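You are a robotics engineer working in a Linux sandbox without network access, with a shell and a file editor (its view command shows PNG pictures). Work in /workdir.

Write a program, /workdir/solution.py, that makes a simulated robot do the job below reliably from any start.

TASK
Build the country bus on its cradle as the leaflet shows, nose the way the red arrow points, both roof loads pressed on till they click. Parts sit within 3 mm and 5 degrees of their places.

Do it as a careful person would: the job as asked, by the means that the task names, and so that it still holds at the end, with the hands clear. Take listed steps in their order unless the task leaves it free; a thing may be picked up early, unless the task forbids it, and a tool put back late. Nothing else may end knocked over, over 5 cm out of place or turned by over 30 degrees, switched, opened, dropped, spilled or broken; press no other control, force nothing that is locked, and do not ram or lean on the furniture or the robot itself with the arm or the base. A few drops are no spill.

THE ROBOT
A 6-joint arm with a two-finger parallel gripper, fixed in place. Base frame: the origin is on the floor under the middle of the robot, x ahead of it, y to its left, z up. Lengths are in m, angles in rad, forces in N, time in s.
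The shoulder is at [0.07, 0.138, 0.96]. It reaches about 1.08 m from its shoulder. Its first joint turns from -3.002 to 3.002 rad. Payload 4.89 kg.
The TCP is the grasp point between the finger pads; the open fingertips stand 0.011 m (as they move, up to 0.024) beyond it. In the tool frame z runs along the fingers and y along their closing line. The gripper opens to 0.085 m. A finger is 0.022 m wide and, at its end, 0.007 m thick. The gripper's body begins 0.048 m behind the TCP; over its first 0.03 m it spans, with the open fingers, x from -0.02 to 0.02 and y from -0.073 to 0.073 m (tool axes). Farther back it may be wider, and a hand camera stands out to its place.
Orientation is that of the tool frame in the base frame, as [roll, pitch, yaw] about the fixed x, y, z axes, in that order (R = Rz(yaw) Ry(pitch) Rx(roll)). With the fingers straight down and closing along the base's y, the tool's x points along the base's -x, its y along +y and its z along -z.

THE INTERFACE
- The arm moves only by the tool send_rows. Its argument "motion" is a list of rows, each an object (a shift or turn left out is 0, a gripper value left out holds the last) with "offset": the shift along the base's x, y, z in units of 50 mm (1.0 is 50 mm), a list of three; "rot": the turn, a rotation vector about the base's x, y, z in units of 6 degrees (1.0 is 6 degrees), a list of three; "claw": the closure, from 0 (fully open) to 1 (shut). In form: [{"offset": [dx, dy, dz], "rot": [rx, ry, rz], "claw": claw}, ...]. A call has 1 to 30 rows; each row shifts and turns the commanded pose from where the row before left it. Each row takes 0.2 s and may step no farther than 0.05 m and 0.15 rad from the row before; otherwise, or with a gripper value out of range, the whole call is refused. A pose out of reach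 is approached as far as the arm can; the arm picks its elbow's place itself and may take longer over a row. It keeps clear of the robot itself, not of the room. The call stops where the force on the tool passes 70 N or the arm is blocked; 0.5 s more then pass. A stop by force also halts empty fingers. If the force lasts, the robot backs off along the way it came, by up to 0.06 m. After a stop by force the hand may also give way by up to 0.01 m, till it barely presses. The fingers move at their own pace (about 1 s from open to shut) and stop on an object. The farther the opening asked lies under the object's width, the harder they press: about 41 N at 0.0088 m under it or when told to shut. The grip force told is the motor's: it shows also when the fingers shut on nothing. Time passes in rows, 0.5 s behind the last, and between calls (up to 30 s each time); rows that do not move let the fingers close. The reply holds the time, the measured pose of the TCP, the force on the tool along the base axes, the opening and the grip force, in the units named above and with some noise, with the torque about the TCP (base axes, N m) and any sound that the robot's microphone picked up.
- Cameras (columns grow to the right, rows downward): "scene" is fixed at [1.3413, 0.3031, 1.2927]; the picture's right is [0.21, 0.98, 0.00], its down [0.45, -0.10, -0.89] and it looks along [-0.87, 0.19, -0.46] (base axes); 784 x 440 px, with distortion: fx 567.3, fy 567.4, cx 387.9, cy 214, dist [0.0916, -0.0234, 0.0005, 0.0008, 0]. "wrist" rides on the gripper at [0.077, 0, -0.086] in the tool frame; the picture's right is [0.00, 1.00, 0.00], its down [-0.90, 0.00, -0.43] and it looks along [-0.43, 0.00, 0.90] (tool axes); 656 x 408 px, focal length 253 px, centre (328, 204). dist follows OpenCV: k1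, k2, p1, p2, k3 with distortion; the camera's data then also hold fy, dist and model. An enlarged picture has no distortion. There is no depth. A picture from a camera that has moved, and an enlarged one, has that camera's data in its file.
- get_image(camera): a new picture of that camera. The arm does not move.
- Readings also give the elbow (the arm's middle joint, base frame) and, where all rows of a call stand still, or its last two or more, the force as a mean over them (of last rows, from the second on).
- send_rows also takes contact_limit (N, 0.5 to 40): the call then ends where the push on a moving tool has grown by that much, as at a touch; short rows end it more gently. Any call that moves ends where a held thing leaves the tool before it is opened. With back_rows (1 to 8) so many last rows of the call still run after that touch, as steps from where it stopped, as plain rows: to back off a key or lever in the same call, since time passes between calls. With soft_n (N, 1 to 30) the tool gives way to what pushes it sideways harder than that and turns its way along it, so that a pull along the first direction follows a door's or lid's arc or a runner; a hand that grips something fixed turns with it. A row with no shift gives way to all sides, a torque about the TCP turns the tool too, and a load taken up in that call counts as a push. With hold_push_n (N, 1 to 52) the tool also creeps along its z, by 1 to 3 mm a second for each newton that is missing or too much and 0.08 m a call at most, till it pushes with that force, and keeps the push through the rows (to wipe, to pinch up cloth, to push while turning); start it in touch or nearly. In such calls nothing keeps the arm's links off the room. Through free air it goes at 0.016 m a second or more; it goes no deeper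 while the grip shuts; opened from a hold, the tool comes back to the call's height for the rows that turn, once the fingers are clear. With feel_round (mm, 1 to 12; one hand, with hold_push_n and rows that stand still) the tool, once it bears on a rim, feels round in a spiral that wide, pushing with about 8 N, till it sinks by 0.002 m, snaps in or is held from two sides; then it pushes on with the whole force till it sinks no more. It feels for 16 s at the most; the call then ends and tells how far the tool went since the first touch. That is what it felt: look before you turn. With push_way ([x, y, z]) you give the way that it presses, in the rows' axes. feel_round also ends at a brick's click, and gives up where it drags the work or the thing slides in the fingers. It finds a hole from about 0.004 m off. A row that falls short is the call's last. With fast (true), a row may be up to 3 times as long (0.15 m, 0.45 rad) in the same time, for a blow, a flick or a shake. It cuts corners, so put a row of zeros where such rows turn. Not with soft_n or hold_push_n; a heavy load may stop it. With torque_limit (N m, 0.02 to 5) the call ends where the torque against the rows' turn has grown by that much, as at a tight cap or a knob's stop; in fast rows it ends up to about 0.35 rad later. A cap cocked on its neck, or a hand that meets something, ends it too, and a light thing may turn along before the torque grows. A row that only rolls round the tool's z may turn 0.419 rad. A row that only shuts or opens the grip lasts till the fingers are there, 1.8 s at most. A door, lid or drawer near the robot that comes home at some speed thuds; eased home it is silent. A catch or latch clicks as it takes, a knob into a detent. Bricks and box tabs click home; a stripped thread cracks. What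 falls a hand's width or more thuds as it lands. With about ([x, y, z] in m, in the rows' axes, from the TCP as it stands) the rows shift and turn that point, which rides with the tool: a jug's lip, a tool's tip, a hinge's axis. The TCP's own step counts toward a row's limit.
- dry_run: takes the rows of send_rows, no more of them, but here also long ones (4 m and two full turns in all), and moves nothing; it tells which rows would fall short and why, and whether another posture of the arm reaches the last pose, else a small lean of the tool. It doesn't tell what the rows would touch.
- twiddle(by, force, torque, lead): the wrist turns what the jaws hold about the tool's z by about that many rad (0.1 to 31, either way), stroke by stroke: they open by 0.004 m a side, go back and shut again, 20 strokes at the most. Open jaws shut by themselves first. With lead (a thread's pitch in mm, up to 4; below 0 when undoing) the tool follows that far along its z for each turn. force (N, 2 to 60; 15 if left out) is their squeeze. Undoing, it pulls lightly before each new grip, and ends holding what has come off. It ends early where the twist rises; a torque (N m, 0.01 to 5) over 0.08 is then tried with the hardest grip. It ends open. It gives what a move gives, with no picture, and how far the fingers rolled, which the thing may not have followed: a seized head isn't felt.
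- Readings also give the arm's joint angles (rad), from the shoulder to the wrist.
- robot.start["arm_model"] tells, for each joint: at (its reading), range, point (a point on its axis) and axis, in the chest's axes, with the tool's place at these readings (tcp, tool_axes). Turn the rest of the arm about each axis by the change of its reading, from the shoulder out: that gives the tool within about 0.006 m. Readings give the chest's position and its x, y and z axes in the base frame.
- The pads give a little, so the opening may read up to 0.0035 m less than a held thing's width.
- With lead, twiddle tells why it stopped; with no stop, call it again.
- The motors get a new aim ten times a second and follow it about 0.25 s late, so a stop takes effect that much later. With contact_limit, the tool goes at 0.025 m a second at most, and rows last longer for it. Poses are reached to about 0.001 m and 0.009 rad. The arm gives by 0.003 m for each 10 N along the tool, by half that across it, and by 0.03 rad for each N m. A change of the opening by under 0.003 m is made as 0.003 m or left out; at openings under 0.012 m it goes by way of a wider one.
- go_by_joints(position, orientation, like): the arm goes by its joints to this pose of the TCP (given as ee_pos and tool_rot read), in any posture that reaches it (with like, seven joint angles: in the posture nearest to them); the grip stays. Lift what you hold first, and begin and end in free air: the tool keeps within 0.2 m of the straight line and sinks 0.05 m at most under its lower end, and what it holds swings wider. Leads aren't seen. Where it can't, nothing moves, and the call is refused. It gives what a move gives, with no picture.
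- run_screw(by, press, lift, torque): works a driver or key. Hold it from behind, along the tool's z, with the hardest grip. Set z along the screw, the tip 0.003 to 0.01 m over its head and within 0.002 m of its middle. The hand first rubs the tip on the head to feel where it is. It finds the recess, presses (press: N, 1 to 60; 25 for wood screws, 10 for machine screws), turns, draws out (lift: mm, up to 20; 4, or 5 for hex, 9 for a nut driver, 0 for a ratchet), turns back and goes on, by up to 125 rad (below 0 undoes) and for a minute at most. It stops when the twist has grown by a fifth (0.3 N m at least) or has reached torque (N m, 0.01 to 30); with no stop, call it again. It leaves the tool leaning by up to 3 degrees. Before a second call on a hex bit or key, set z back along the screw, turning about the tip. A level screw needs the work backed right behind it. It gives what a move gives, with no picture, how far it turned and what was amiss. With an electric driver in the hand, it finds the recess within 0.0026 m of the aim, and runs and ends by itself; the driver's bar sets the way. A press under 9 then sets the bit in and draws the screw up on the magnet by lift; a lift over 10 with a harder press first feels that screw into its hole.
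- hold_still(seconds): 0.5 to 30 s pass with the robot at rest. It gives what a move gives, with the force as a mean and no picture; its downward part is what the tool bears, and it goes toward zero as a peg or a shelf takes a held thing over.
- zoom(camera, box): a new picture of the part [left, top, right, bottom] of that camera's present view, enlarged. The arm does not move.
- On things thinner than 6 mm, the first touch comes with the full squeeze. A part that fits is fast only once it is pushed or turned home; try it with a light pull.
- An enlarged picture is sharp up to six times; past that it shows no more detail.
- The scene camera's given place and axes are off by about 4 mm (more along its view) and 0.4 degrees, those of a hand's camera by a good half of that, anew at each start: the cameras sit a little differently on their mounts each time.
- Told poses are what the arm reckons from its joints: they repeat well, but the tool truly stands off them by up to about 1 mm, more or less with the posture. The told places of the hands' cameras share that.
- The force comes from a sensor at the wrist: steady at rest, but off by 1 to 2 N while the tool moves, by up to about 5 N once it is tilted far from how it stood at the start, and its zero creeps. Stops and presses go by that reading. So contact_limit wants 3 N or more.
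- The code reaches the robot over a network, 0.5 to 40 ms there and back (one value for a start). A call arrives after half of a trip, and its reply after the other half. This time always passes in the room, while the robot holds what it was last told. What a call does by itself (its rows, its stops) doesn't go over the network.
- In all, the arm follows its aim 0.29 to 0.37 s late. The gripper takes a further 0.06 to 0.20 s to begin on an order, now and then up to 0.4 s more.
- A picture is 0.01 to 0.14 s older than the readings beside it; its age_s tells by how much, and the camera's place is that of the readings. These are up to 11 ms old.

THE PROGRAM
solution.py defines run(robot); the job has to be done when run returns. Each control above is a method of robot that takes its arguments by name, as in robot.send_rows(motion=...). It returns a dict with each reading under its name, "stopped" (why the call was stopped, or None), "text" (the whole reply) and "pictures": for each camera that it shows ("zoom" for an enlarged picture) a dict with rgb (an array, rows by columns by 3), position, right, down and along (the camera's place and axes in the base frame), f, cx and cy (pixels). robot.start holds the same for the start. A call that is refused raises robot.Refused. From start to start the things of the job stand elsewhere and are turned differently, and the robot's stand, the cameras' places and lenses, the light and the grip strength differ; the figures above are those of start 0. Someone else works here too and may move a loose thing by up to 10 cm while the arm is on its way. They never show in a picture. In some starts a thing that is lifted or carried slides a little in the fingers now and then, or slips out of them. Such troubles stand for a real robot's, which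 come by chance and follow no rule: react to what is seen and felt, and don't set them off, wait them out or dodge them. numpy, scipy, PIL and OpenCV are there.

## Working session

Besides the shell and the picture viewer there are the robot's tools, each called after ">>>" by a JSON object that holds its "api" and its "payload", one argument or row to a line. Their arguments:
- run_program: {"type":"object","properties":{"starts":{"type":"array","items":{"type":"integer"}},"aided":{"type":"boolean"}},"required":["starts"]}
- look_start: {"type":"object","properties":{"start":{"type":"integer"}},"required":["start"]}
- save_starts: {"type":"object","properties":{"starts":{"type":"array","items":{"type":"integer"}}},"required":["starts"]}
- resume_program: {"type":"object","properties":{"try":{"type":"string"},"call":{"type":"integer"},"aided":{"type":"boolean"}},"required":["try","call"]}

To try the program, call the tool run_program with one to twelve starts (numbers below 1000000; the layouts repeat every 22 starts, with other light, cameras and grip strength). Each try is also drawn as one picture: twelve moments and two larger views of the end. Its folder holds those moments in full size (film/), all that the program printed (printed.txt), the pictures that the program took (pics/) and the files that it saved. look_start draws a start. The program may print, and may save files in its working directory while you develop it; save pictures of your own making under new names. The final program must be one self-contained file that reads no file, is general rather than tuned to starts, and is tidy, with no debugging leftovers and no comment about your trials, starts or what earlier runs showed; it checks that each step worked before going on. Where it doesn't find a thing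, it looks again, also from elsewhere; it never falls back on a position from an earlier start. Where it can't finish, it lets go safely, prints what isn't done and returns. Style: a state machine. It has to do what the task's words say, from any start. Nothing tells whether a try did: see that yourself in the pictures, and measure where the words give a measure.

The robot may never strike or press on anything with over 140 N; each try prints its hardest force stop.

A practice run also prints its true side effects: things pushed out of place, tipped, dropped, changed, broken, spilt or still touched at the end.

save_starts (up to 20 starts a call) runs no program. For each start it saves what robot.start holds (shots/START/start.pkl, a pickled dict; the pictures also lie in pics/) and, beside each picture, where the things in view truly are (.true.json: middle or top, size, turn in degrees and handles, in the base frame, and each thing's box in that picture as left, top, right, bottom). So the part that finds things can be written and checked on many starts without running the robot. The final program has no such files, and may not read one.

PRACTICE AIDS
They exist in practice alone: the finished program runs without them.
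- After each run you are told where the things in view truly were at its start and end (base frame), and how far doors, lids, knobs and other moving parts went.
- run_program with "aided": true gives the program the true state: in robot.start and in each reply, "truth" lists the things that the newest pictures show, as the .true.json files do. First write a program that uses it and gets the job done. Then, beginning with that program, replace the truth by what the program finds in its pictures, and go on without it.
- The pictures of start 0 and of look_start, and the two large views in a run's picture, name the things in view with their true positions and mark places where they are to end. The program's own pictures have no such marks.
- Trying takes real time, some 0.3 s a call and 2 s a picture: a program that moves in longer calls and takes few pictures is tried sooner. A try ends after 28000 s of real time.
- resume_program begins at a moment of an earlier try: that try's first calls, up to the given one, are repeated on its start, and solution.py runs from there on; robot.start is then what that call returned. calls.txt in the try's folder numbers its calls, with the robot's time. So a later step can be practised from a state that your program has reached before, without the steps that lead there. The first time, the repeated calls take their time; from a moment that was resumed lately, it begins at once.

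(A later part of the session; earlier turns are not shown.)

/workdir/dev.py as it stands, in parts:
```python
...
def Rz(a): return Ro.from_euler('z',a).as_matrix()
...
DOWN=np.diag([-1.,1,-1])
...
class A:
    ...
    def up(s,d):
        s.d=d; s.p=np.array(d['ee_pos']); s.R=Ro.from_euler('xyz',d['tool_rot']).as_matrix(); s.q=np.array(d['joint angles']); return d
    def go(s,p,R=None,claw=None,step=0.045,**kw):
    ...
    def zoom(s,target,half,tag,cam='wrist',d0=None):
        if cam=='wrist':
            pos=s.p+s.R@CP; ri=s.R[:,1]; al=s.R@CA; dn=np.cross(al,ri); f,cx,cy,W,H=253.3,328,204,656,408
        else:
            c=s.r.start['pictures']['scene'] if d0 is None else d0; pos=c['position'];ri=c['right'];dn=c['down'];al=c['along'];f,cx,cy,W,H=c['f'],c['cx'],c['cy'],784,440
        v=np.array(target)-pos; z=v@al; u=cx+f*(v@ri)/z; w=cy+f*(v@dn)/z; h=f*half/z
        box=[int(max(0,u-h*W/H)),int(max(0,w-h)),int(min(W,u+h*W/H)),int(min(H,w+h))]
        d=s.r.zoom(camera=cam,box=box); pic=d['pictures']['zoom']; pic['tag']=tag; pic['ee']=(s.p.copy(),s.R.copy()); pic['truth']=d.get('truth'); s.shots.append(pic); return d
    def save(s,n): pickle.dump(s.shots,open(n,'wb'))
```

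>>> {"api": "run_program", "payload": {
  "starts": [3,20],
  "aided": true
}}

```text
start 3: the program ran to its end; ended at 288 s after 227 calls; force stops 0; side effects: none; picture: runs/006_start3/film.png
truly, at the start (base frame, m): bus chassis middle [0.371, 0.377, 0.759], turned -127.0 degrees; wheel set middle [0.038, 0.595, 0.76], turned 133.0 degrees; wheel set middle [0.182, 0.735, 0.76], turned -6.0 degrees; bus bumper middle [0.074, 0.503, 0.747], turned 51.0 degrees; bus bonnet middle [0.239, 0.401, 0.754], turned 167.0 degrees; bus body middle [0.726, 0.501, 0.755], turned -151.0 degrees; bus bench middle [0.536, 0.73, 0.761], turned -152.0 degrees; bus bench middle [0.511, 0.541, 0.761], turned -139.0 degrees; bus bench middle [0.352, 0.741, 0.761], turned -134.0 degrees; windscreen panel middle [0.523, 0.615, 0.78], turned 0.0 degrees; tail board middle [0.574, 0.469, 0.774], turned -155.0 degrees; spare wheel middle [0.636, 0.701, 0.755], turned -162.0 degrees; bus roof middle [0.056, 0.768, 0.753], turned -74.0 degrees; toy milk churn middle [0.266, 0.742, 0.753], turned -21.0 degrees; toy coffee sack middle [0.69, 0.742, 0.757], turned -111.0 degrees; baluster middle [-0.082, 0.66, 0.765], turned 0.0 degrees
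truly, at the end (base frame, m): bus chassis middle [0.371, 0.377, 0.759], turned -127.0 degrees; wheel set middle [0.038, 0.595, 0.76], turned 133.0 degrees; wheel set middle [0.182, 0.735, 0.76], turned -6.0 degrees; bus bumper middle [0.074, 0.503, 0.747], turned 51.0 degrees; bus bonnet middle [0.239, 0.401, 0.754], turned 167.0 degrees; bus body middle [0.726, 0.501, 0.755], turned -151.0 degrees; bus bench middle [0.536, 0.73, 0.761], turned -152.0 degrees; bus bench middle [0.511, 0.541, 0.761], turned -139.0 degrees; bus bench middle [0.352, 0.741, 0.761], turned -134.0 degrees; windscreen panel middle [0.523, 0.615, 0.78], turned 0.0 degrees; tail board middle [0.574, 0.469, 0.774], turned -155.0 degrees; spare wheel middle [0.636, 0.701, 0.755], turned -162.0 degrees; bus roof middle [0.056, 0.768, 0.753], turned -74.0 degrees; toy milk churn middle [0.266, 0.742, 0.753], turned -21.0 degrees; toy coffee sack middle [0.69, 0.742, 0.757], turned -111.0 degrees; lacquer tin middle [0.865, 0.56, 0.771], turned 0.0 degrees
  0.0028]
bus bench -0.33 -0.5 [ 0.0003 -0.0004 -0.0002] [ 0.001  -0.0014 -0.0012]
bus bench 0.8 0.444 [-0.0007 -0.0019  0.0075] [ 0.1045 -0.0962 -0.0016]
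bus bench 1.24 -0.5 [-0.0001 -0.      0.0004] [-0.0039 -0.002  -0.0033]
bus bench 2.81 -0.5 [ 0.0002 -0.0002  0.0009] [-0.0016 -0.0005 -0.0056]
windscreen panel 2.01 -0.5 [ 0.0002  0.0009 -0.    ] [-0.006  -0.0013  0.0042]
windscreen panel -0.0 0.444 [0.0001 0.0003 0.0006] [ 0.0032 -0.004  -0.0031]
windscreen panel 0.44 -0.5 [-0.0004 -0.0003  0.0004] [ 0.0004 -0.002   0.001 ]
windscreen panel -1.13 -0.5 [-0.0001 -0.0003  0.0011] [ 0.0066 -0.0072  0.0019]
tail board -0.7 -0.5 [-0.0004  0.0014 -0.0002] [0.0027 0.0082 0.0048]
tail board 0.44 0.444 [-0.0003  0.0003 -0.    ] [ 0.0004 -0.0042  0.0009]
tail board 0.87 -0.5 [-0.0003  0.      0.0003] [-0.0039 -0.0031 -0.0008]
tail board 2.44 -0.5 [-0.0004 -0.0006  0.0005] [-0.0002 -0.0051 -0.0056]
spare wheel 2.32 -0.5 [-0.0002 -0.0006  0.0002] [-0.0043  0.0003  0.003 ]
spare wheel 0.31 0.444 [ 0.0037 -0.0313 -0.0017] [ 0.3699 -0.3429  0.9195]
spare wheel 0.75 -0.5 [-0.0001  0.0006  0.0003] [-0.0065  0.0049 -0.0007]
bus roof 0.28 0.444 [ 0.0008  0.0001 -0.0004] [ 0.0031  0.0009 -0.0032]
bus roof 0.72 -0.5 [-0.0004 -0.0002 -0.0001] [0.0004 0.0043 0.0017]
bus roof 2.29 -0.5 [ 0.0004  0.0005 -0.0002] [ 0.0023 -0.0057 -0.0019]
toy milk churn 3.21 -0.5 [-0.0007  0.0004  0.0002] [ 0.002  -0.0089 -0.0006]
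toy milk churn 1.2 0.444 [-0.0006 -0.0004  0.0026] [ 0.0546 -0.0224  0.003 ]
toy milk churn 1.64 -0.5 [-0.0005 -0.0003 -0.0006] [-0.001   0.0003 -0.0038]
toy milk churn 0.07 -0.5 [0.0001 0.0005 0.0005] [-0.      0.008   0.0031]
toy coffee sack -0.37 0.444 [-0.1053 -0.0007  0.0102] [-0.1539 -0.5202  0.0763]
toy coffee sack 0.07 -0.5 [-0.0005 -0.0004  0.0003] [-0.005   0.0006  0.0011]
toy coffee sack 1.64 -0.5 [ 0.0004 -0.      0.0004] [ 0.0009  0.0015 -0.0013]
toy coffee sack 3.21 -0.5 [-0.0448 -0.051   0.0094] [ 0.0216 -0.1903 -1.0528]
cradle 3.58 -0.5 [ 0.     -0.0005  0.0001] [-0.     -0.0011  0.002 ]
cradle 1.57 0.444 [ 0.0008  0.0001 -0.0002] [-0.003   0.0032  0.0032]
cradle 2.01 -0.5 [ 0.0013 -0.0001  0.0007] [-0.006  -0.0013 -0.0028]
cradle 0.44 -0.5 [ 0.0004 -0.0004  0.0004] [-0.0021  0.0078  0.001 ]
rack -1.13 -0.5 [-0.     -0.0005  0.0064] [0.0994 0.0377 0.0026]
rack 0.0 0.444 [-0.0006 -0.0007  0.0076] [ 0.0015 -0.117  -0.    ]
rack 0.44 -0.5 [ 0.0003 -0.0003  0.0001] [-0.0069  0.0012 -0.0029]
rack 2.01 -0.5 [ 0.0002 -0.0007 -0.0003] [-0.0041 -0.0054  0.0018]

start 20: the program ran to its end; ended at 278 s after 221 calls; force stops 0; side effects: none; picture: runs/006_start20/film.png
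truly, at the start (base frame, m): bus chassis middle [0.31, 0.459, 0.759], turned 1.0 degrees; wheel set middle [0.109, 0.471, 0.76], turned 126.0 degrees; wheel set middle [0.017, 0.463, 0.76], turned -17.0 degrees; bus bumper middle [0.296, 0.688, 0.747], turned 85.0 degrees; bus bonnet middle [0.181, 0.355, 0.754], turned -77.0 degrees; bus body middle [0.687, 0.321, 0.755], turned 83.0 degrees; bus bench middle [0.706, 0.698, 0.761], turned 95.0 degrees; bus bench middle [0.502, 0.667, 0.761], turned 109.0 degrees; bus bench middle [0.668, 0.458, 0.761], turned 23.0 degrees; windscreen panel middle [0.523, 0.565, 0.78], turned 0.0 degrees; tail board middle [0.56, 0.445, 0.774], turned 99.0 degrees; spare wheel middle [0.727, 0.595, 0.755], turned -148.0 degrees; bus roof middle [0.058, 0.739, 0.753], turned -73.0 degrees; toy milk churn middle [0.318, 0.347, 0.753], turned 49.0 degrees; toy coffee sack middle [0.412, 0.69, 0.757], turned -42.0 degrees; baluster middle [-0.082, 0.61, 0.765], turned 0.0 degrees
truly, at the end (base frame, m): bus chassis middle [0.31, 0.459, 0.759], turned 1.0 degrees; wheel set middle [0.109, 0.471, 0.76], turned 126.0 degrees; wheel set middle [0.017, 0.463, 0.76], turned -17.0 degrees; bus bumper middle [0.296, 0.688, 0.747], turned 85.0 degrees; bus bonnet middle [0.181, 0.355, 0.754], turned -77.0 degrees; bus body middle [0.687, 0.321, 0.755], turned 83.0 degrees; bus bench middle [0.706, 0.698, 0.761], turned 95.0 degrees; bus bench middle [0.502, 0.667, 0.761], turned 109.0 degrees; bus bench middle [0.668, 0.458, 0.761], turned 23.0 degrees; windscreen panel middle [0.523, 0.565, 0.78], turned 0.0 degrees; tail board middle [0.56, 0.445, 0.774], turned 99.0 degrees; spare wheel middle [0.727, 0.595, 0.755], turned -148.0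 degrees; bus roof middle [0.058, 0.739, 0.753], turned -73.0 degrees; toy milk churn middle [0.318, 0.347, 0.753], turned 49.0 degrees; toy coffee sack middle [0.412, 0.69, 0.757], turned -42.0 degrees; lacquer tin middle [0.865, 0.51, 0.771], turned 0.0 degrees
0.0162  0.0016]
bus bench 0.84 -0.5 [-0.0003  0.0002  0.0004] [ 0.0005 -0.0009 -0.0014]
bus bench -0.73 -0.5 [-0.0004  0.0001  0.0008] [-0.0003  0.007  -0.0022]
bus bench -2.3 -0.5 [-0.0023 -0.0013  0.0086] [ 0.117  -0.1137  0.0009]
windscreen panel -1.13 -0.5 [0.0011 0.0001 0.0003] [ 0.0015 -0.0008 -0.0034]
windscreen panel 0.0 0.444 [ 0.0006 -0.0004  0.0006] [-0.0032 -0.006   0.0031]
windscreen panel 0.44 -0.5 [0.0008 0.0003 0.0004] [-0.0024 -0.0022 -0.0015]
windscreen panel 2.01 -0.5 [-0.0003  0.0003  0.0001] [-0.0033  0.      0.0002]
tail board 2.16 -0.5 [-0.     -0.0004  0.0004] [-0.003  -0.0027  0.0011]
tail board 0.16 0.444 [-0.0003 -0.0005 -0.0007] [-0.003  -0.0015  0.0011]
tail board 0.59 -0.5 [-0.     -0.0004 -0.0002] [ 0.006  -0.0032  0.0019]
tail board -0.98 -0.5 [ 0.0003 -0.0001  0.0006] [ 0.0052 -0.0024  0.0005]
spare wheel -2.15 -0.5 [-0.0594 -0.0355  0.0277] [ 0.3295 -0.2164  0.2861]
spare wheel -1.01 0.444 [ 0.0005 -0.0001  0.001 ] [-0.0018  0.0048  0.0011]
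spare wheel -0.58 -0.5 [ 0.0005 -0.0008 -0.    ] [-0.0032  0.0009  0.0006]
spare wheel 0.99 -0.5 [ 0.0003 -0.0002 -0.0006] [-0.0011  0.0001 -0.0005]
spare wheel 2.57 -0.5 [-0.0013 -0.0014  0.0304] [-0.2711 -0.4261 -0.0044]
bus roof 2.3 -0.5 [0.0005 0.0009 0.001 ] [ 0.0004  0.0011 -0.003 ]
bus roof 0.73 -0.5 [-0.0004  0.0002  0.0003] [-0.003   0.0013  0.0028]
toy milk churn 2.86 -0.5 [ 0.      0.0003 -0.0001] [ 0.0055  0.0015 -0.0064]
toy milk churn 0.86 0.444 [0.0004 0.0007 0.0006] [ 0.0012 -0.0017  0.0016]
toy milk churn -0.28 -0.5 [-0.0008 -0.0002 -0.0006] [ 0.0002 -0.0042 -0.0016]
toy milk churn -1.85 -0.5 [0.0002 0.0001 0.0003] [-0.0004 -0.005  -0.0009]
toy coffee sack -0.73 0.444 [0.0004 0.0005 0.0004] [0.0009 0.0005 0.0003]
toy coffee sack -0.3 -0.5 [-0.0006 -0.      0.0001] [0.0006 0.0009 0.0003]
toy coffee sack 1.27 -0.5 [ 0.0002 -0.0004  0.0008] [ 0.0005 -0.0016 -0.0013]
toy coffee sack 2.84 -0.5 [-0.0002  0.0001  0.0012] [ 0.0018 -0.0047 -0.002 ]
cradle 3.58 -0.5 [ 0.0005 -0.0005  0.0003] [-0.0008  0.0029  0.0014]
cradle 1.57 0.444 [-0.0002  0.0005  0.0004] [-0.001  -0.0051  0.0092]
cradle 2.01 -0.5 [0.0005 0.0004 0.0005] [-0.0003 -0.0017  0.0007]
cradle 0.44 -0.5 [ 0.0004 -0.0002  0.0005] [ 0.003 -0.003  0.001]
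rack -1.13 -0.5 [-0.001   0.0001  0.0005] [ 0.0068 -0.0051  0.011 ]
rack 0.0 0.444 [-0.0007 -0.0001  0.0004] [-0.0051 -0.006   0.003 ]
rack 0.44 -0.5 [ 0.0005  0.0002 -0.0002] [-0.0013  0.006  -0.003 ]
rack 2.01 -0.5 [-0.0002  0.0006  0.0002] [-0.0011  0.0049 -0.0059]
```

```bash
cd /workdir; cat > tmp/show.py <<'E'
import pickle,sys,cv2,numpy as np
def sheet(ims,out,cols=3,w=520):
    ims=[cv2.resize(i,(w,int(w*408/656)),interpolation=cv2.INTER_AREA) for i in ims]
    while len(ims)%cols: ims.append(np.zeros_like(ims[0]))
    cv2.imwrite(out,np.vstack([np.hstack(ims[i:i+cols]) for i in range(0,len(ims),cols)]))
if __name__=='__main__':
    S=pickle.load(open(sys.argv[1]+'/x.pkl','rb'))
    ims=[]
    for k,p in enumerate(S):
        if any(n in p['tag'][0] for n in sys.argv[2].split(',')):
            im=(255*(p['rgb'][:,:,::-1]/255.)**0.75).astype(np.uint8).copy(); cv2.putText(im,str(k),(5,25),0,0.9,(0,255,255),2); ims.append(im)
    sheet(ims[:int(sys.argv[3])],'tmp/a.png')
E
python3 tmp/show.py runs/006_start20 chassis,cradle,rack 18
```

```text
(no output)
```

View /workdir/tmp/a.png

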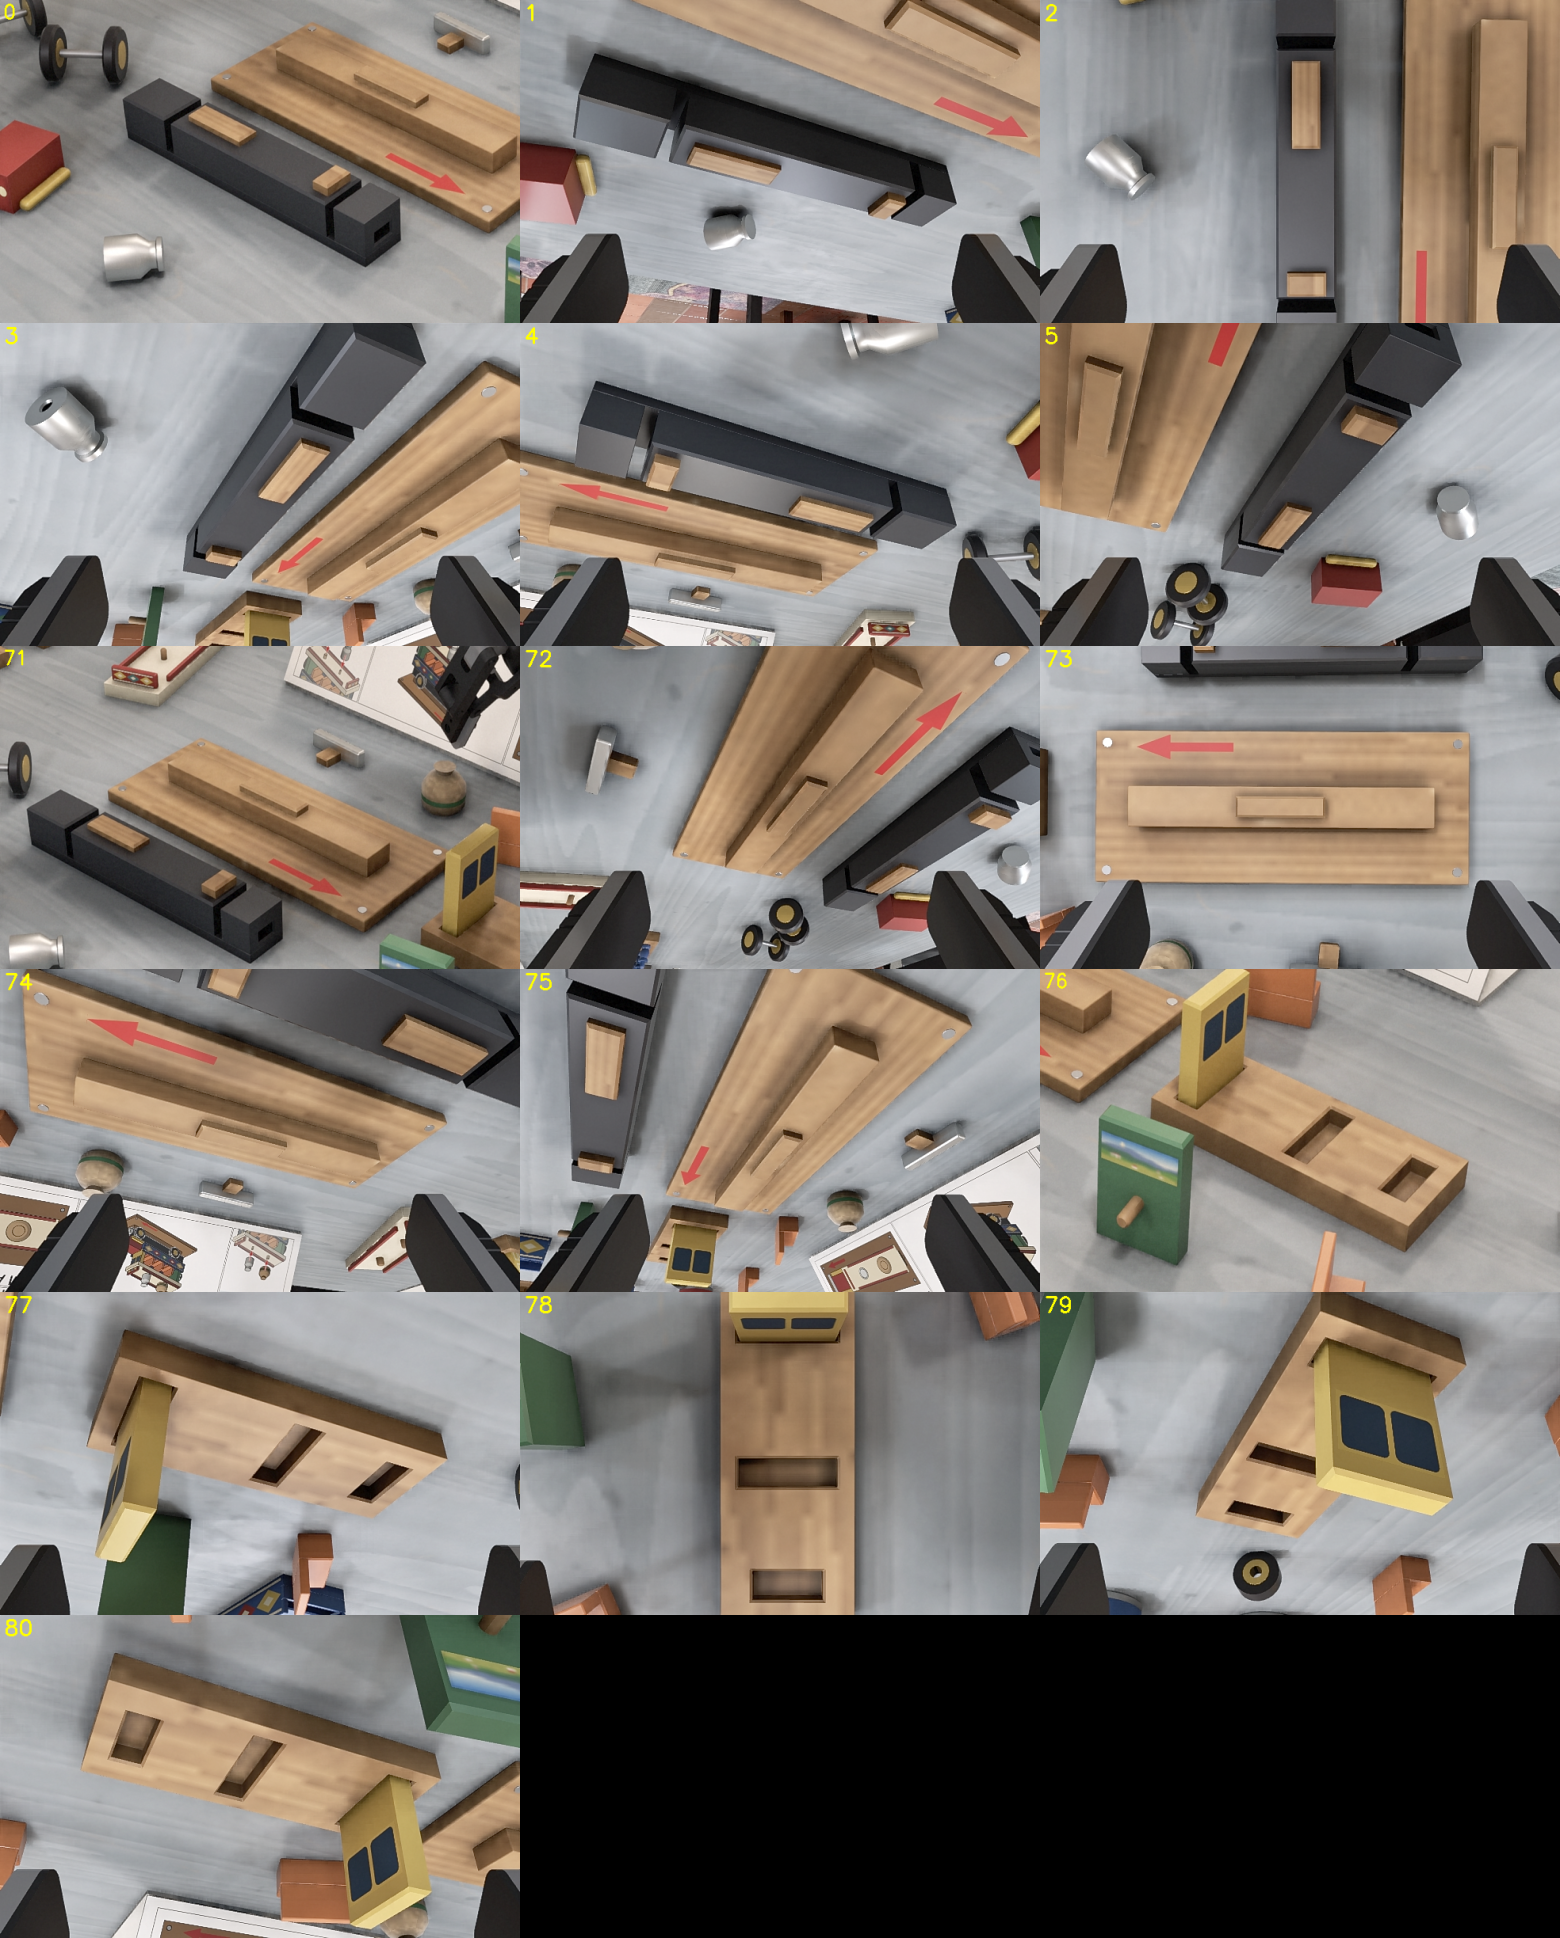

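```bash
cd /workdir; python3 - <<'E'
import sys; sys.path.insert(0,'tmp')
from show import *
S=pickle.load(open('runs/006_start20/x.pkl','rb'))
print([(k,p['tag'][0][-6:]) for k,p in enumerate(S) if p['tag'][2]=='scene'])
def mk(idx,out):
    ims=[]
    for k in idx:
        p=S[k]; im=(255*(p['rgb'][:,:,::-1]/255.)**0.75).astype(np.uint8).copy()
        if p['tag'][2]!='scene': im=im[::-1,::-1].copy()
        cv2.putText(im,str(k),(5,25),0,0.9,(0,255,255),2); ims.append(im)
    sheet(ims,out,4,392)
mk(range(6,38),'tmp/a.png'); mk(range(43,71),'tmp/b.png')
E
```

```text
[(0, 'hassis'), (6, 'el set'), (10, 'el set'), (14, 'bumper'), (19, 'bonnet'), (23, 's body'), (28, ' bench'), (32, ' bench'), (36, ' bench'), (42, ' panel'), (47, ' board'), (52, ' wheel'), (58, 's roof'), (61, ' churn'), (66, 'e sack'), (71, 'cradle'), (76, 'rack')]
```

View /workdir/tmp/a.png

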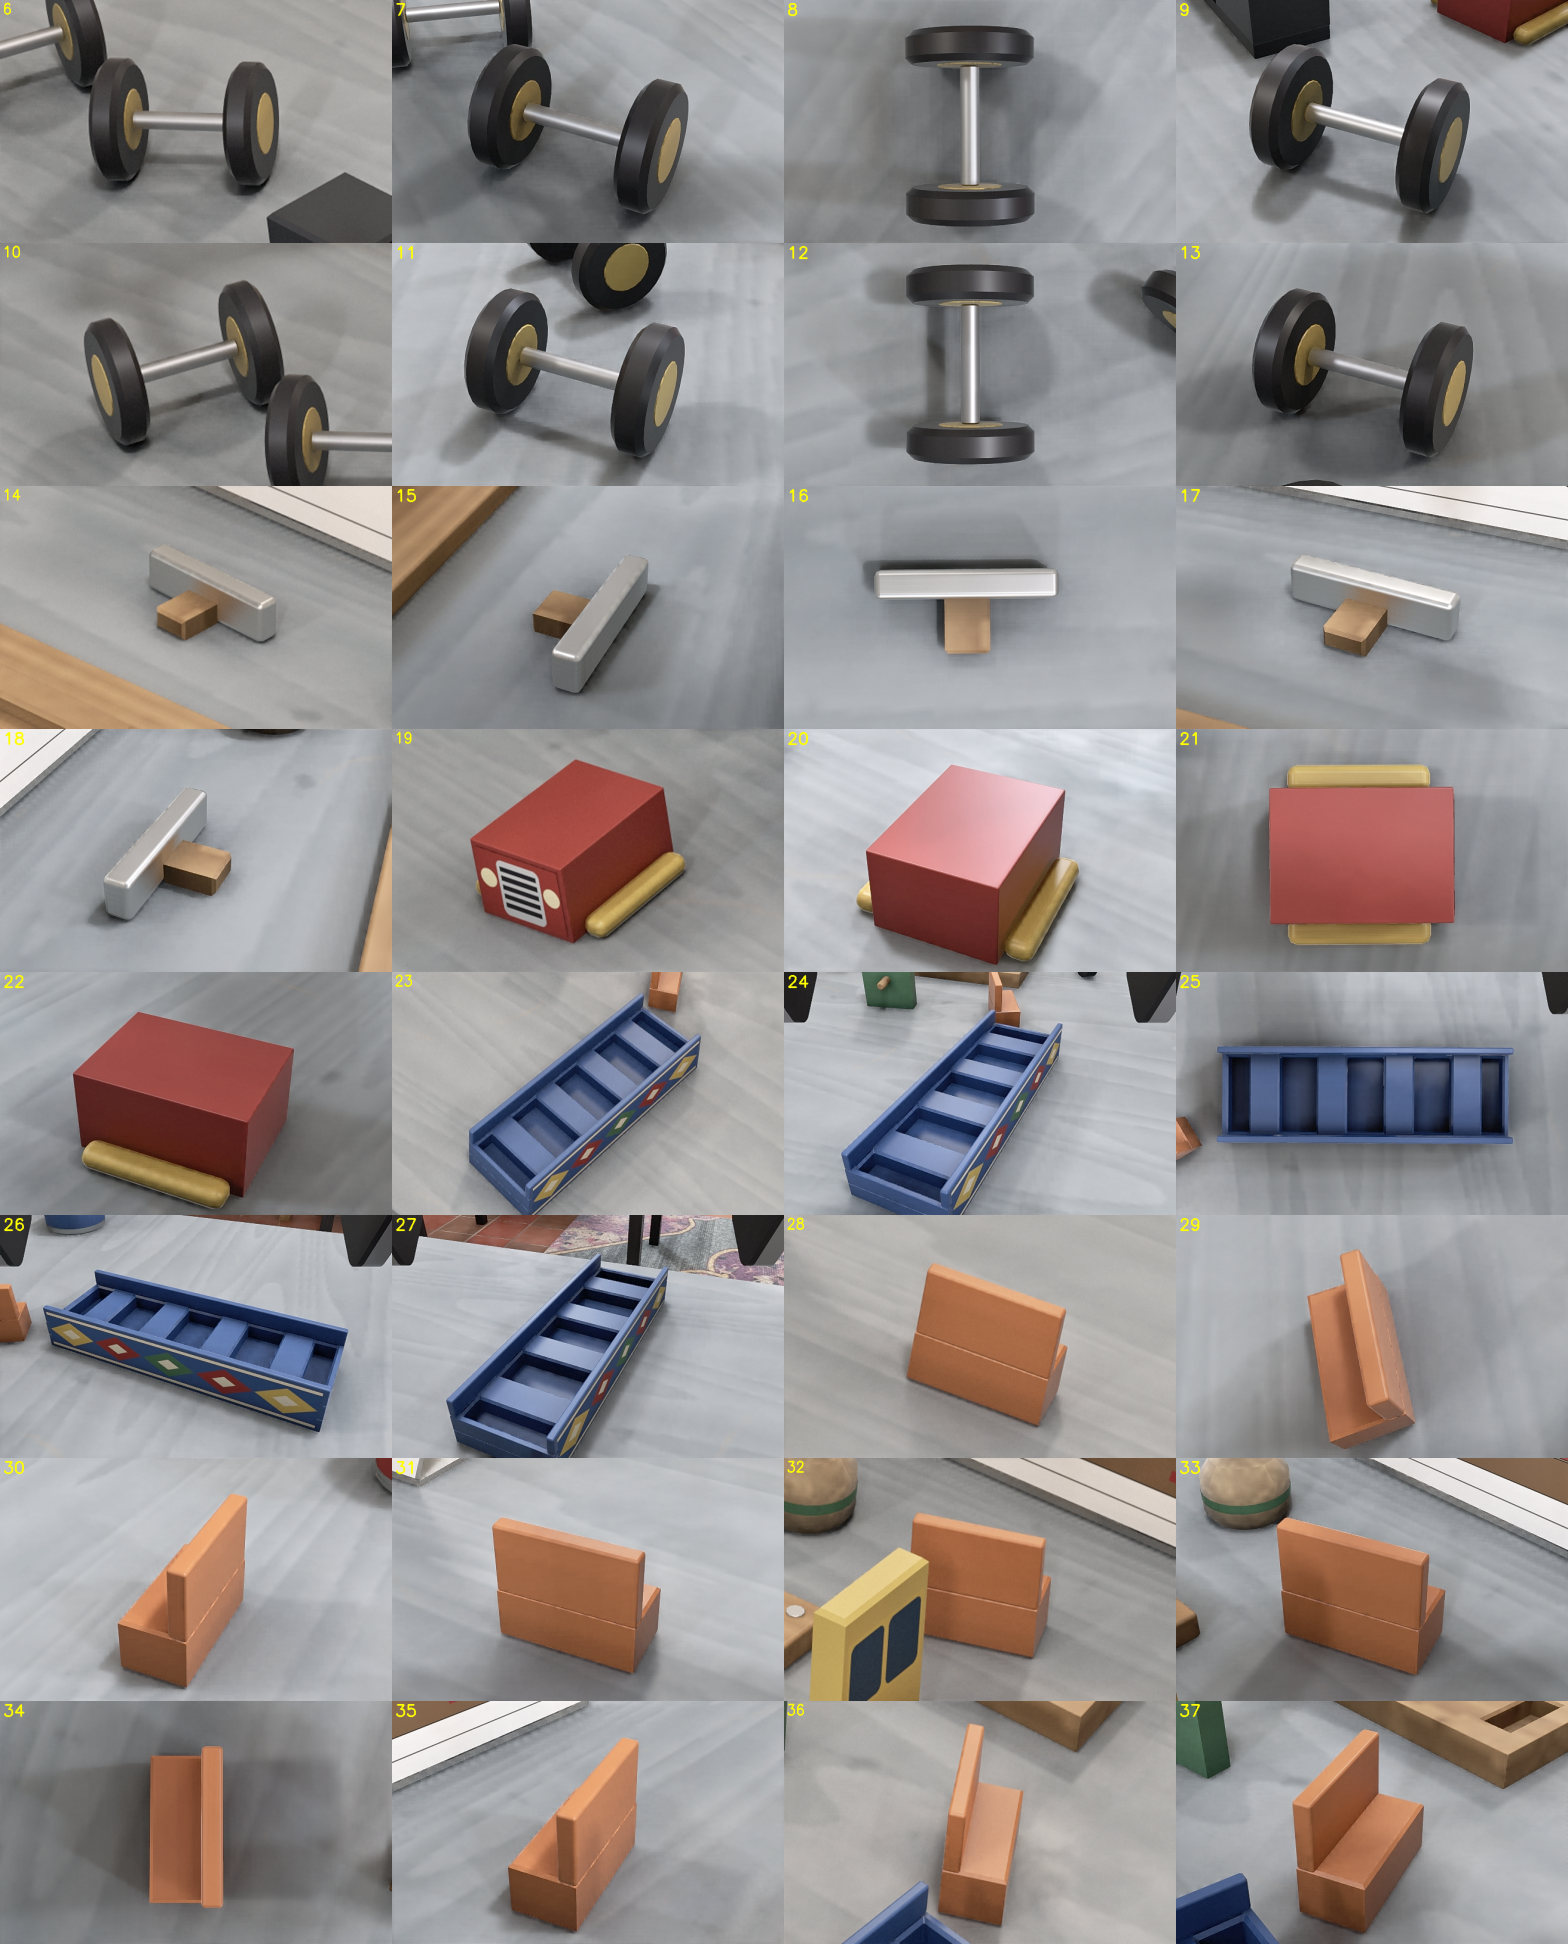

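View /workdir/tmp/b.png

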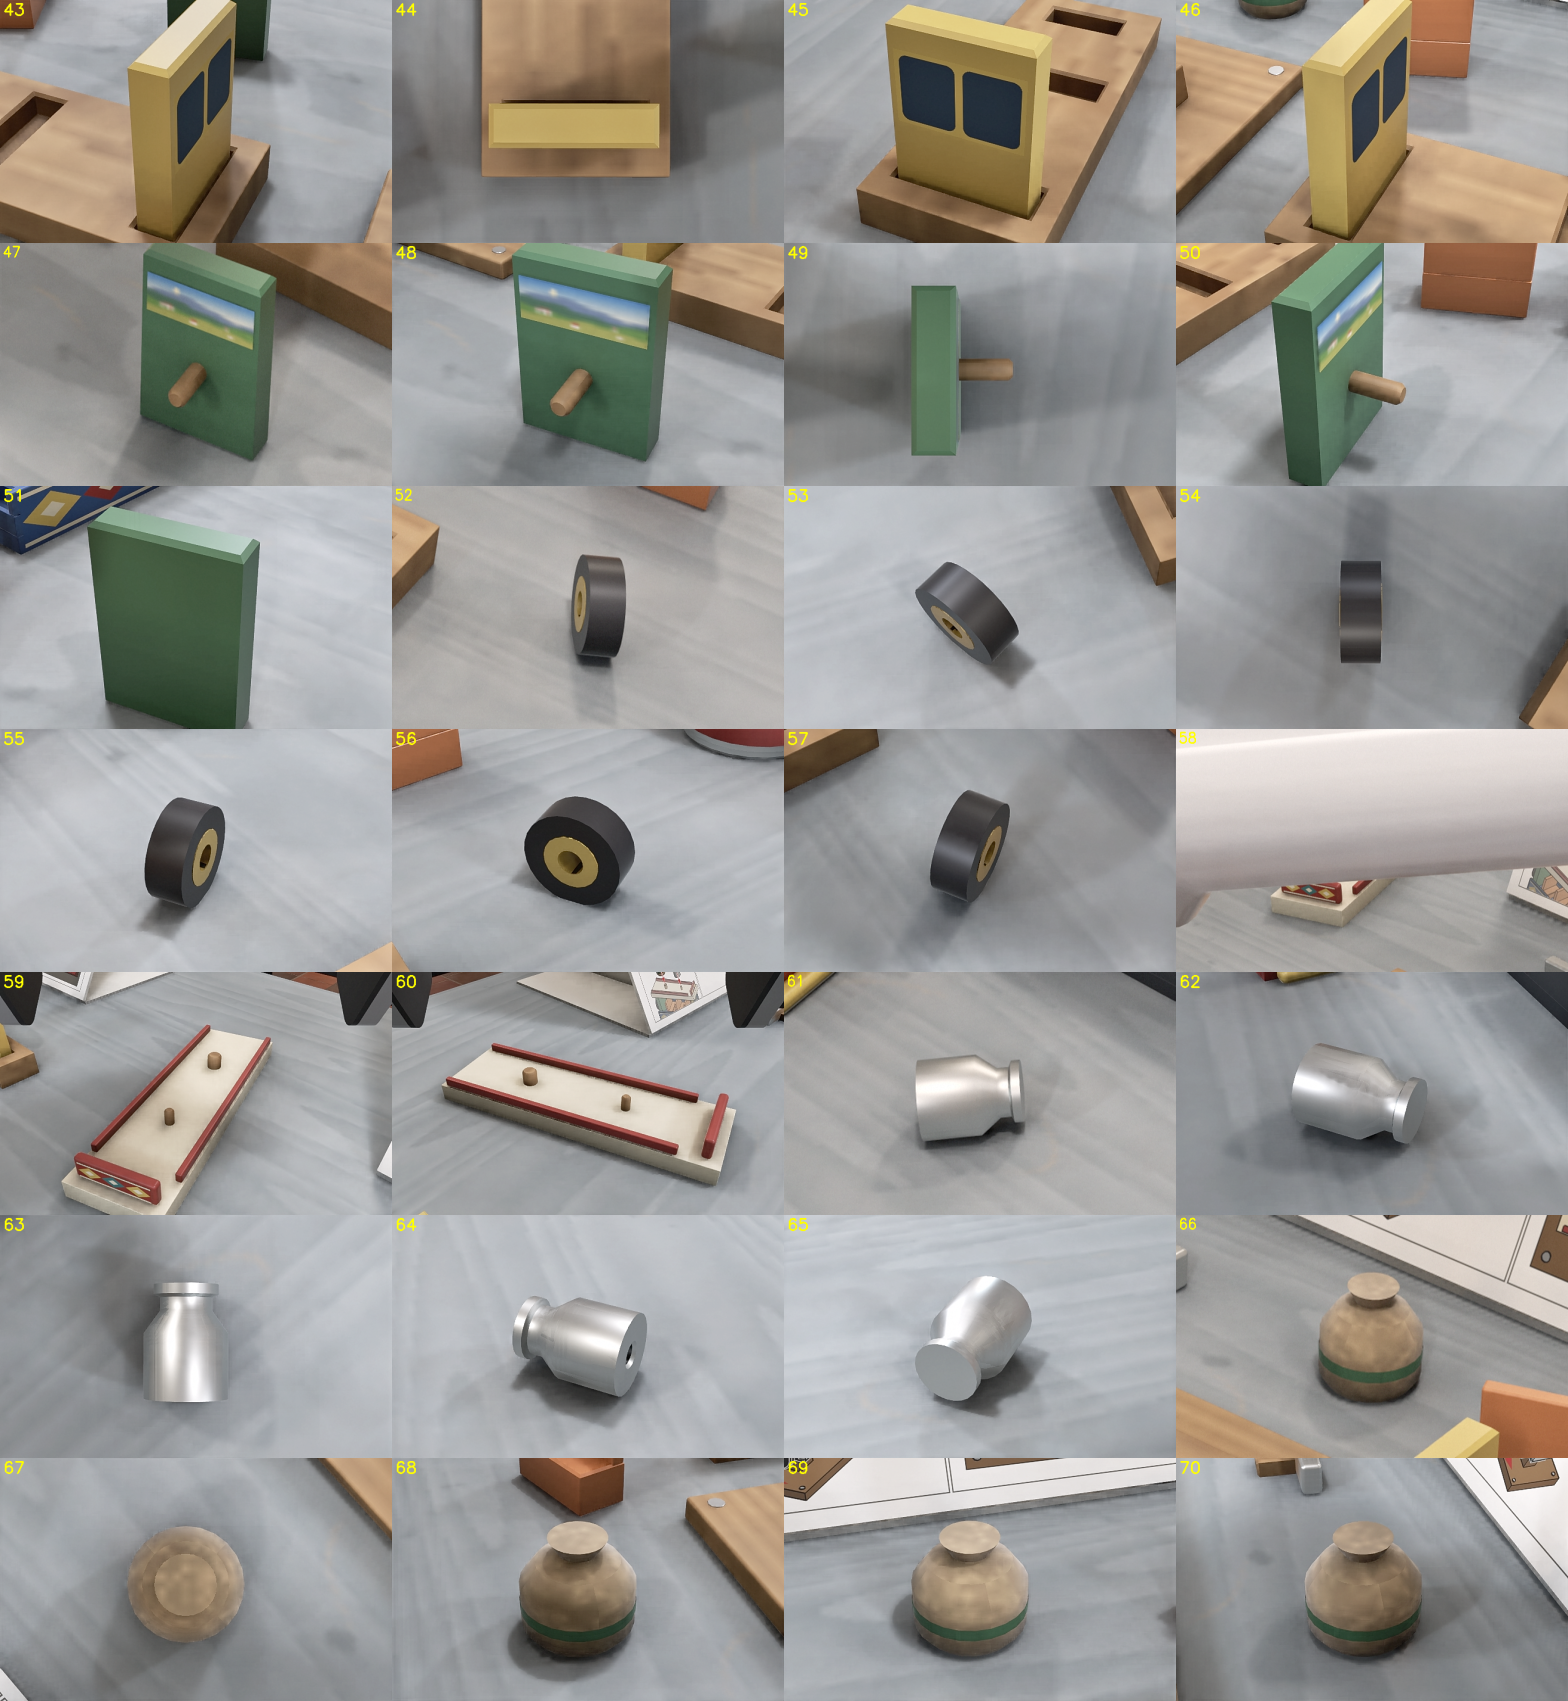

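```bash
cd /workdir; cat > solution.py <<'E'
import sys,os; sys.path.insert(0,'/workdir')
from dev import *
def run(robot):
    a=A(robot)
    a.go([0.2,0.55,0.95],DOWN)
    def step(off=(0,0,0),rot=(0,0,0),n=1,z=0,**kw):
        p,R=a.p,a.R
        d=a.up(robot.send_rows(motion=[{'offset':[o/50/n for o in off],'rot':[r/6/n for r in rot]}]*n+[{}]*z,**kw))
        print(off,rot,n,z,'->',np.round((a.p-p)*1000,1),np.round(np.degrees(Ro.from_matrix(a.R@R.T).as_rotvec()),2),d['ft_force'],d['time_s'],d['stopped'])
    step();step()
    for i in range(4): step((0.3,0,0))
    for i in range(4): step((0,1,0))
    for i in range(4): step((0,0,-2))
    step();step()
    for i in range(4): step(rot=(0,0,0.3))
    for i in range(3): step(rot=(0.3,0,0))
    step();step()
    for i in range(4): step((20,0,0) if i%2 else (-20,0,0),z=2)
    for i in range(4): step((100,0,0) if i%2 else (-100,0,0),n=3,z=2)
    for i in range(4): step((0,0,10) if i%2 else (0,0,-10),n=10,contact_limit=4)
    for c in (0.1,0.3,0.5,0.7,0.8,0.9,0.95,1,0.5,0.52,0.54,0):
        d=a.up(robot.send_rows(motion=[{'claw':c}])); print(c,d['grip_width'],d['gripper_force'],d['time_s'],d['ee_pos'])
        if c in(0.3,0.5,0.7,1,0):
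            d=robot.zoom(camera='wrist',box=[160,190,496,400]); a.shots.append(d['pictures']['zoom'])
    for c in (0,0.2,0.4,0.6,0.8,1):
        a.up(robot.send_rows(motion=[{'claw':c}]))
        a.go([0.1,0.36,0.80],DOWN)
        a.go([0.1,0.36,0.77],DOWN)
        d=a.go([0.1,0.36,0.745],DOWN,step=0.001,contact_limit=4)
        print(d['text'].replace('\n',' | ')[:330])
        d=a.up(robot.hold_still(seconds=0.5)); print(c,d['grip_width'],d['ee_pos'],d['mean force'])
        if c==0.4: step();step((0,0,-1));step((0,0,-1));step((0,0,-1));step();step((0,0,1));step((0,0,1))
        a.go(a.p+[0,0,0.03],DOWN)
    a.go([0.3,0.35,0.90],DOWN)
    for c in (0,0.45,0.85):
        a.up(robot.send_rows(motion=[{'claw':c}]))
        a.zoom(a.p+[0,0,0.07],0.11,'g','scene')
    a.go(a.p,Rz(1.57)@DOWN)
    a.zoom(a.p+[0,0,0.07],0.11,'g','scene')
    a.zoom(a.p+[0,0,0.17],0.22,'g','scene')
    a.save('x.pkl')
E
```

```text
(no output)
```

>>> {"api": "run_program", "payload": {
  "starts": [13]
}}

```text
start 13: the program ran to its end; ended at 126 s after 109 calls; force stops 0; side effects: none; picture: runs/007_start13/film.png
truly, at the start (base frame, m): bus chassis middle [0.327, 0.573, 0.759], turned -3.0 degrees; wheel set middle [0.058, 0.475, 0.76], turned -178.0 degrees; wheel set middle [0.077, 0.585, 0.76], turned -58.0 degrees; bus bumper middle [0.251, 0.471, 0.747], turned -157.0 degrees; bus bonnet middle [0.094, 0.78, 0.754], turned 15.0 degrees; bus body middle [0.763, 0.678, 0.755], turned -80.0 degrees; bus bench middle [0.504, 0.481, 0.761], turned -135.0 degrees; bus bench middle [0.386, 0.505, 0.761], turned 76.0 degrees; bus bench middle [0.432, 0.769, 0.761], turned -76.0 degrees; windscreen panel middle [0.523, 0.665, 0.78], turned 0.0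 degrees; tail board middle [0.609, 0.779, 0.774], turned -51.0 degrees; spare wheel middle [0.622, 0.841, 0.755], turned -31.0 degrees; bus roof middle [-0.006, 0.741, 0.753], turned 88.0 degrees; toy milk churn middle [0.503, 0.789, 0.753], turned 51.0 degrees; toy coffee sack middle [0.499, 0.575, 0.757], turned -72.0 degrees; baluster middle [-0.082, 0.71, 0.765], turned 0.0 degrees
truly, at the end (base frame, m): bus chassis middle [0.327, 0.573, 0.759], turned -3.0 degrees; wheel set middle [0.058, 0.475, 0.76], turned -178.0 degrees; wheel set middle [0.077, 0.585, 0.76], turned -58.0 degrees; bus bumper middle [0.251, 0.471, 0.747], turned -157.0 degrees; bus bonnet middle [0.094, 0.78, 0.754], turned 15.0 degrees; bus body middle [0.763, 0.678, 0.755], turned -80.0 degrees; bus bench middle [0.504, 0.481, 0.761], turned -135.0 degrees; bus bench middle [0.386, 0.505, 0.761], turned 76.0 degrees; bus bench middle [0.432, 0.769, 0.761], turned -76.0 degrees; windscreen panel middle [0.523, 0.665, 0.78], turned 0.0 degrees; tail board middle [0.609, 0.779, 0.774], turned -51.0 degrees; spare wheel middle [0.622, 0.841, 0.755], turned -31.0 degrees; bus roof middle [-0.006, 0.741, 0.753], turned 88.0 degrees; toy milk churn middle [0.503, 0.789, 0.753], turned 51.0 degrees; toy coffee sack middle [0.499, 0.575, 0.757], turned -72.0 degrees
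0, 0.8] | wrist_torque: [0.0, -0.03, 0.03] | grip_width: 0.0511 | gripper_force: 0.1 | joint angles: [1.077, 0.248, 0.0, 2.55, 2.798, 1.564, 1.08] | elbow: [0.103, 0.095, 1.372] | joints allow a turn about the tool's z of: [1.9
0.4 0.0511 [0.1001, 0.3603, 0.7609] [-0.07, -0.24, 0.35]
(0, 0, 0) (0, 0, 0) 1 0 -> [0. 0. 0.] [0. 0. 0.] [-0.2, -0.3, -0.1] 88.1 None
(0, 0, -1) (0, 0, 0) 1 0 -> [ 0.   0.1 -0.2] [-0.12 -0.11 -0.06] [-0.4, -0.1, 3.1] 89.0 None
(0, 0, -1) (0, 0, 0) 1 0 -> [ 0.   0.1 -0.1] [-0.13  0.    0.  ] [-1.3, -0.2, 5.9] 89.8 None
(0, 0, -1) (0, 0, 0) 1 0 -> [0.  0.1 0. ] [-0.   -0.11  0.  ] [-1.6, -1.4, 9.1] 90.7 None
(0, 0, 0) (0, 0, 0) 1 0 -> [0. 0. 0.] [0. 0. 0.] [-1.4, -1.3, 9.1] 91.6 None
(0, 0, 1) (0, 0, 0) 1 0 -> [0. 0. 0.] [0. 0. 0.] [-1.0, -0.9, 6.5] 92.4 None
(0, 0, 1) (0, 0, 0) 1 0 -> [ 0.  -0.1  0.1] [ 0.    0.11 -0.  ] [-0.4, -0.5, 3.5] 93.3 None
STOP stopped in row 9: the force on the tool changed by as much as was asked; the commanded pose now lies on the row's line, as far along as the tool got
time_s: 99.5 | ee_pos: [0.1001, 0.36, 0.7631] | tool_rot: [-3.14, 0.004, 3.136] | ft_force: [-0.1, 0.0, 0.4] | wrist_torque: [0.01, -0.02, 0.01] | grip_width: 0.0339 | gripper_force: 0.0 | joint angles: [1.082, 0.239, 0.0, 2.548, 2.789, 1.574, 1.087] | elbow: [0.1011, 0.0918, 1.3729] | joints allow a turn about the tool's z of: 
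0.6 0.0339 [0.1001, 0.36, 0.7631] [-0.4, 0.09, 0.2]
STOP stopped in row 9: the force on the tool changed by as much as was asked; the commanded pose now lies on the row's line, as far along as the tool got
time_s: 106.6 | ee_pos: [0.1003, 0.3603, 0.7643] | tool_rot: [3.14, -0.005, 3.136] | ft_force: [-0.6, -0.4, 0.8] | wrist_torque: [0.05, -0.07, 0.02] | grip_width: 0.0171 | gripper_force: 0.0 | joint angles: [1.077, 0.236, 0.0, 2.548, 2.782, 1.566, 1.082] | elbow: [0.1009, 0.09, 1.3728] | joints allow a turn about the tool's z of
0.8 0.0171 [0.1003, 0.3603, 0.7643] [-0.46, -0.23, 0.42]
STOP stopped in row 9: the force on the tool changed by as much as was asked; the commanded pose now lies on the row's line, as far along as the tool got
time_s: 113.8 | ee_pos: [0.1002, 0.36, 0.7638] | tool_rot: [-3.142, -0.003, 3.138] | ft_force: [-0.1, -0.3, 0.4] | wrist_torque: [0.04, -0.01, 0.0] | grip_width: 0.0 | gripper_force: 20.8 | joint angles: [1.079, 0.236, 0.0, 2.548, 2.782, 1.569, 1.082] | elbow: [0.1011, 0.091, 1.3731] | joints allow a turn about the tool's z of: 
1 0.0 [0.1003, 0.3601, 0.7638] [-0.12, 0.14, 0.26]
```

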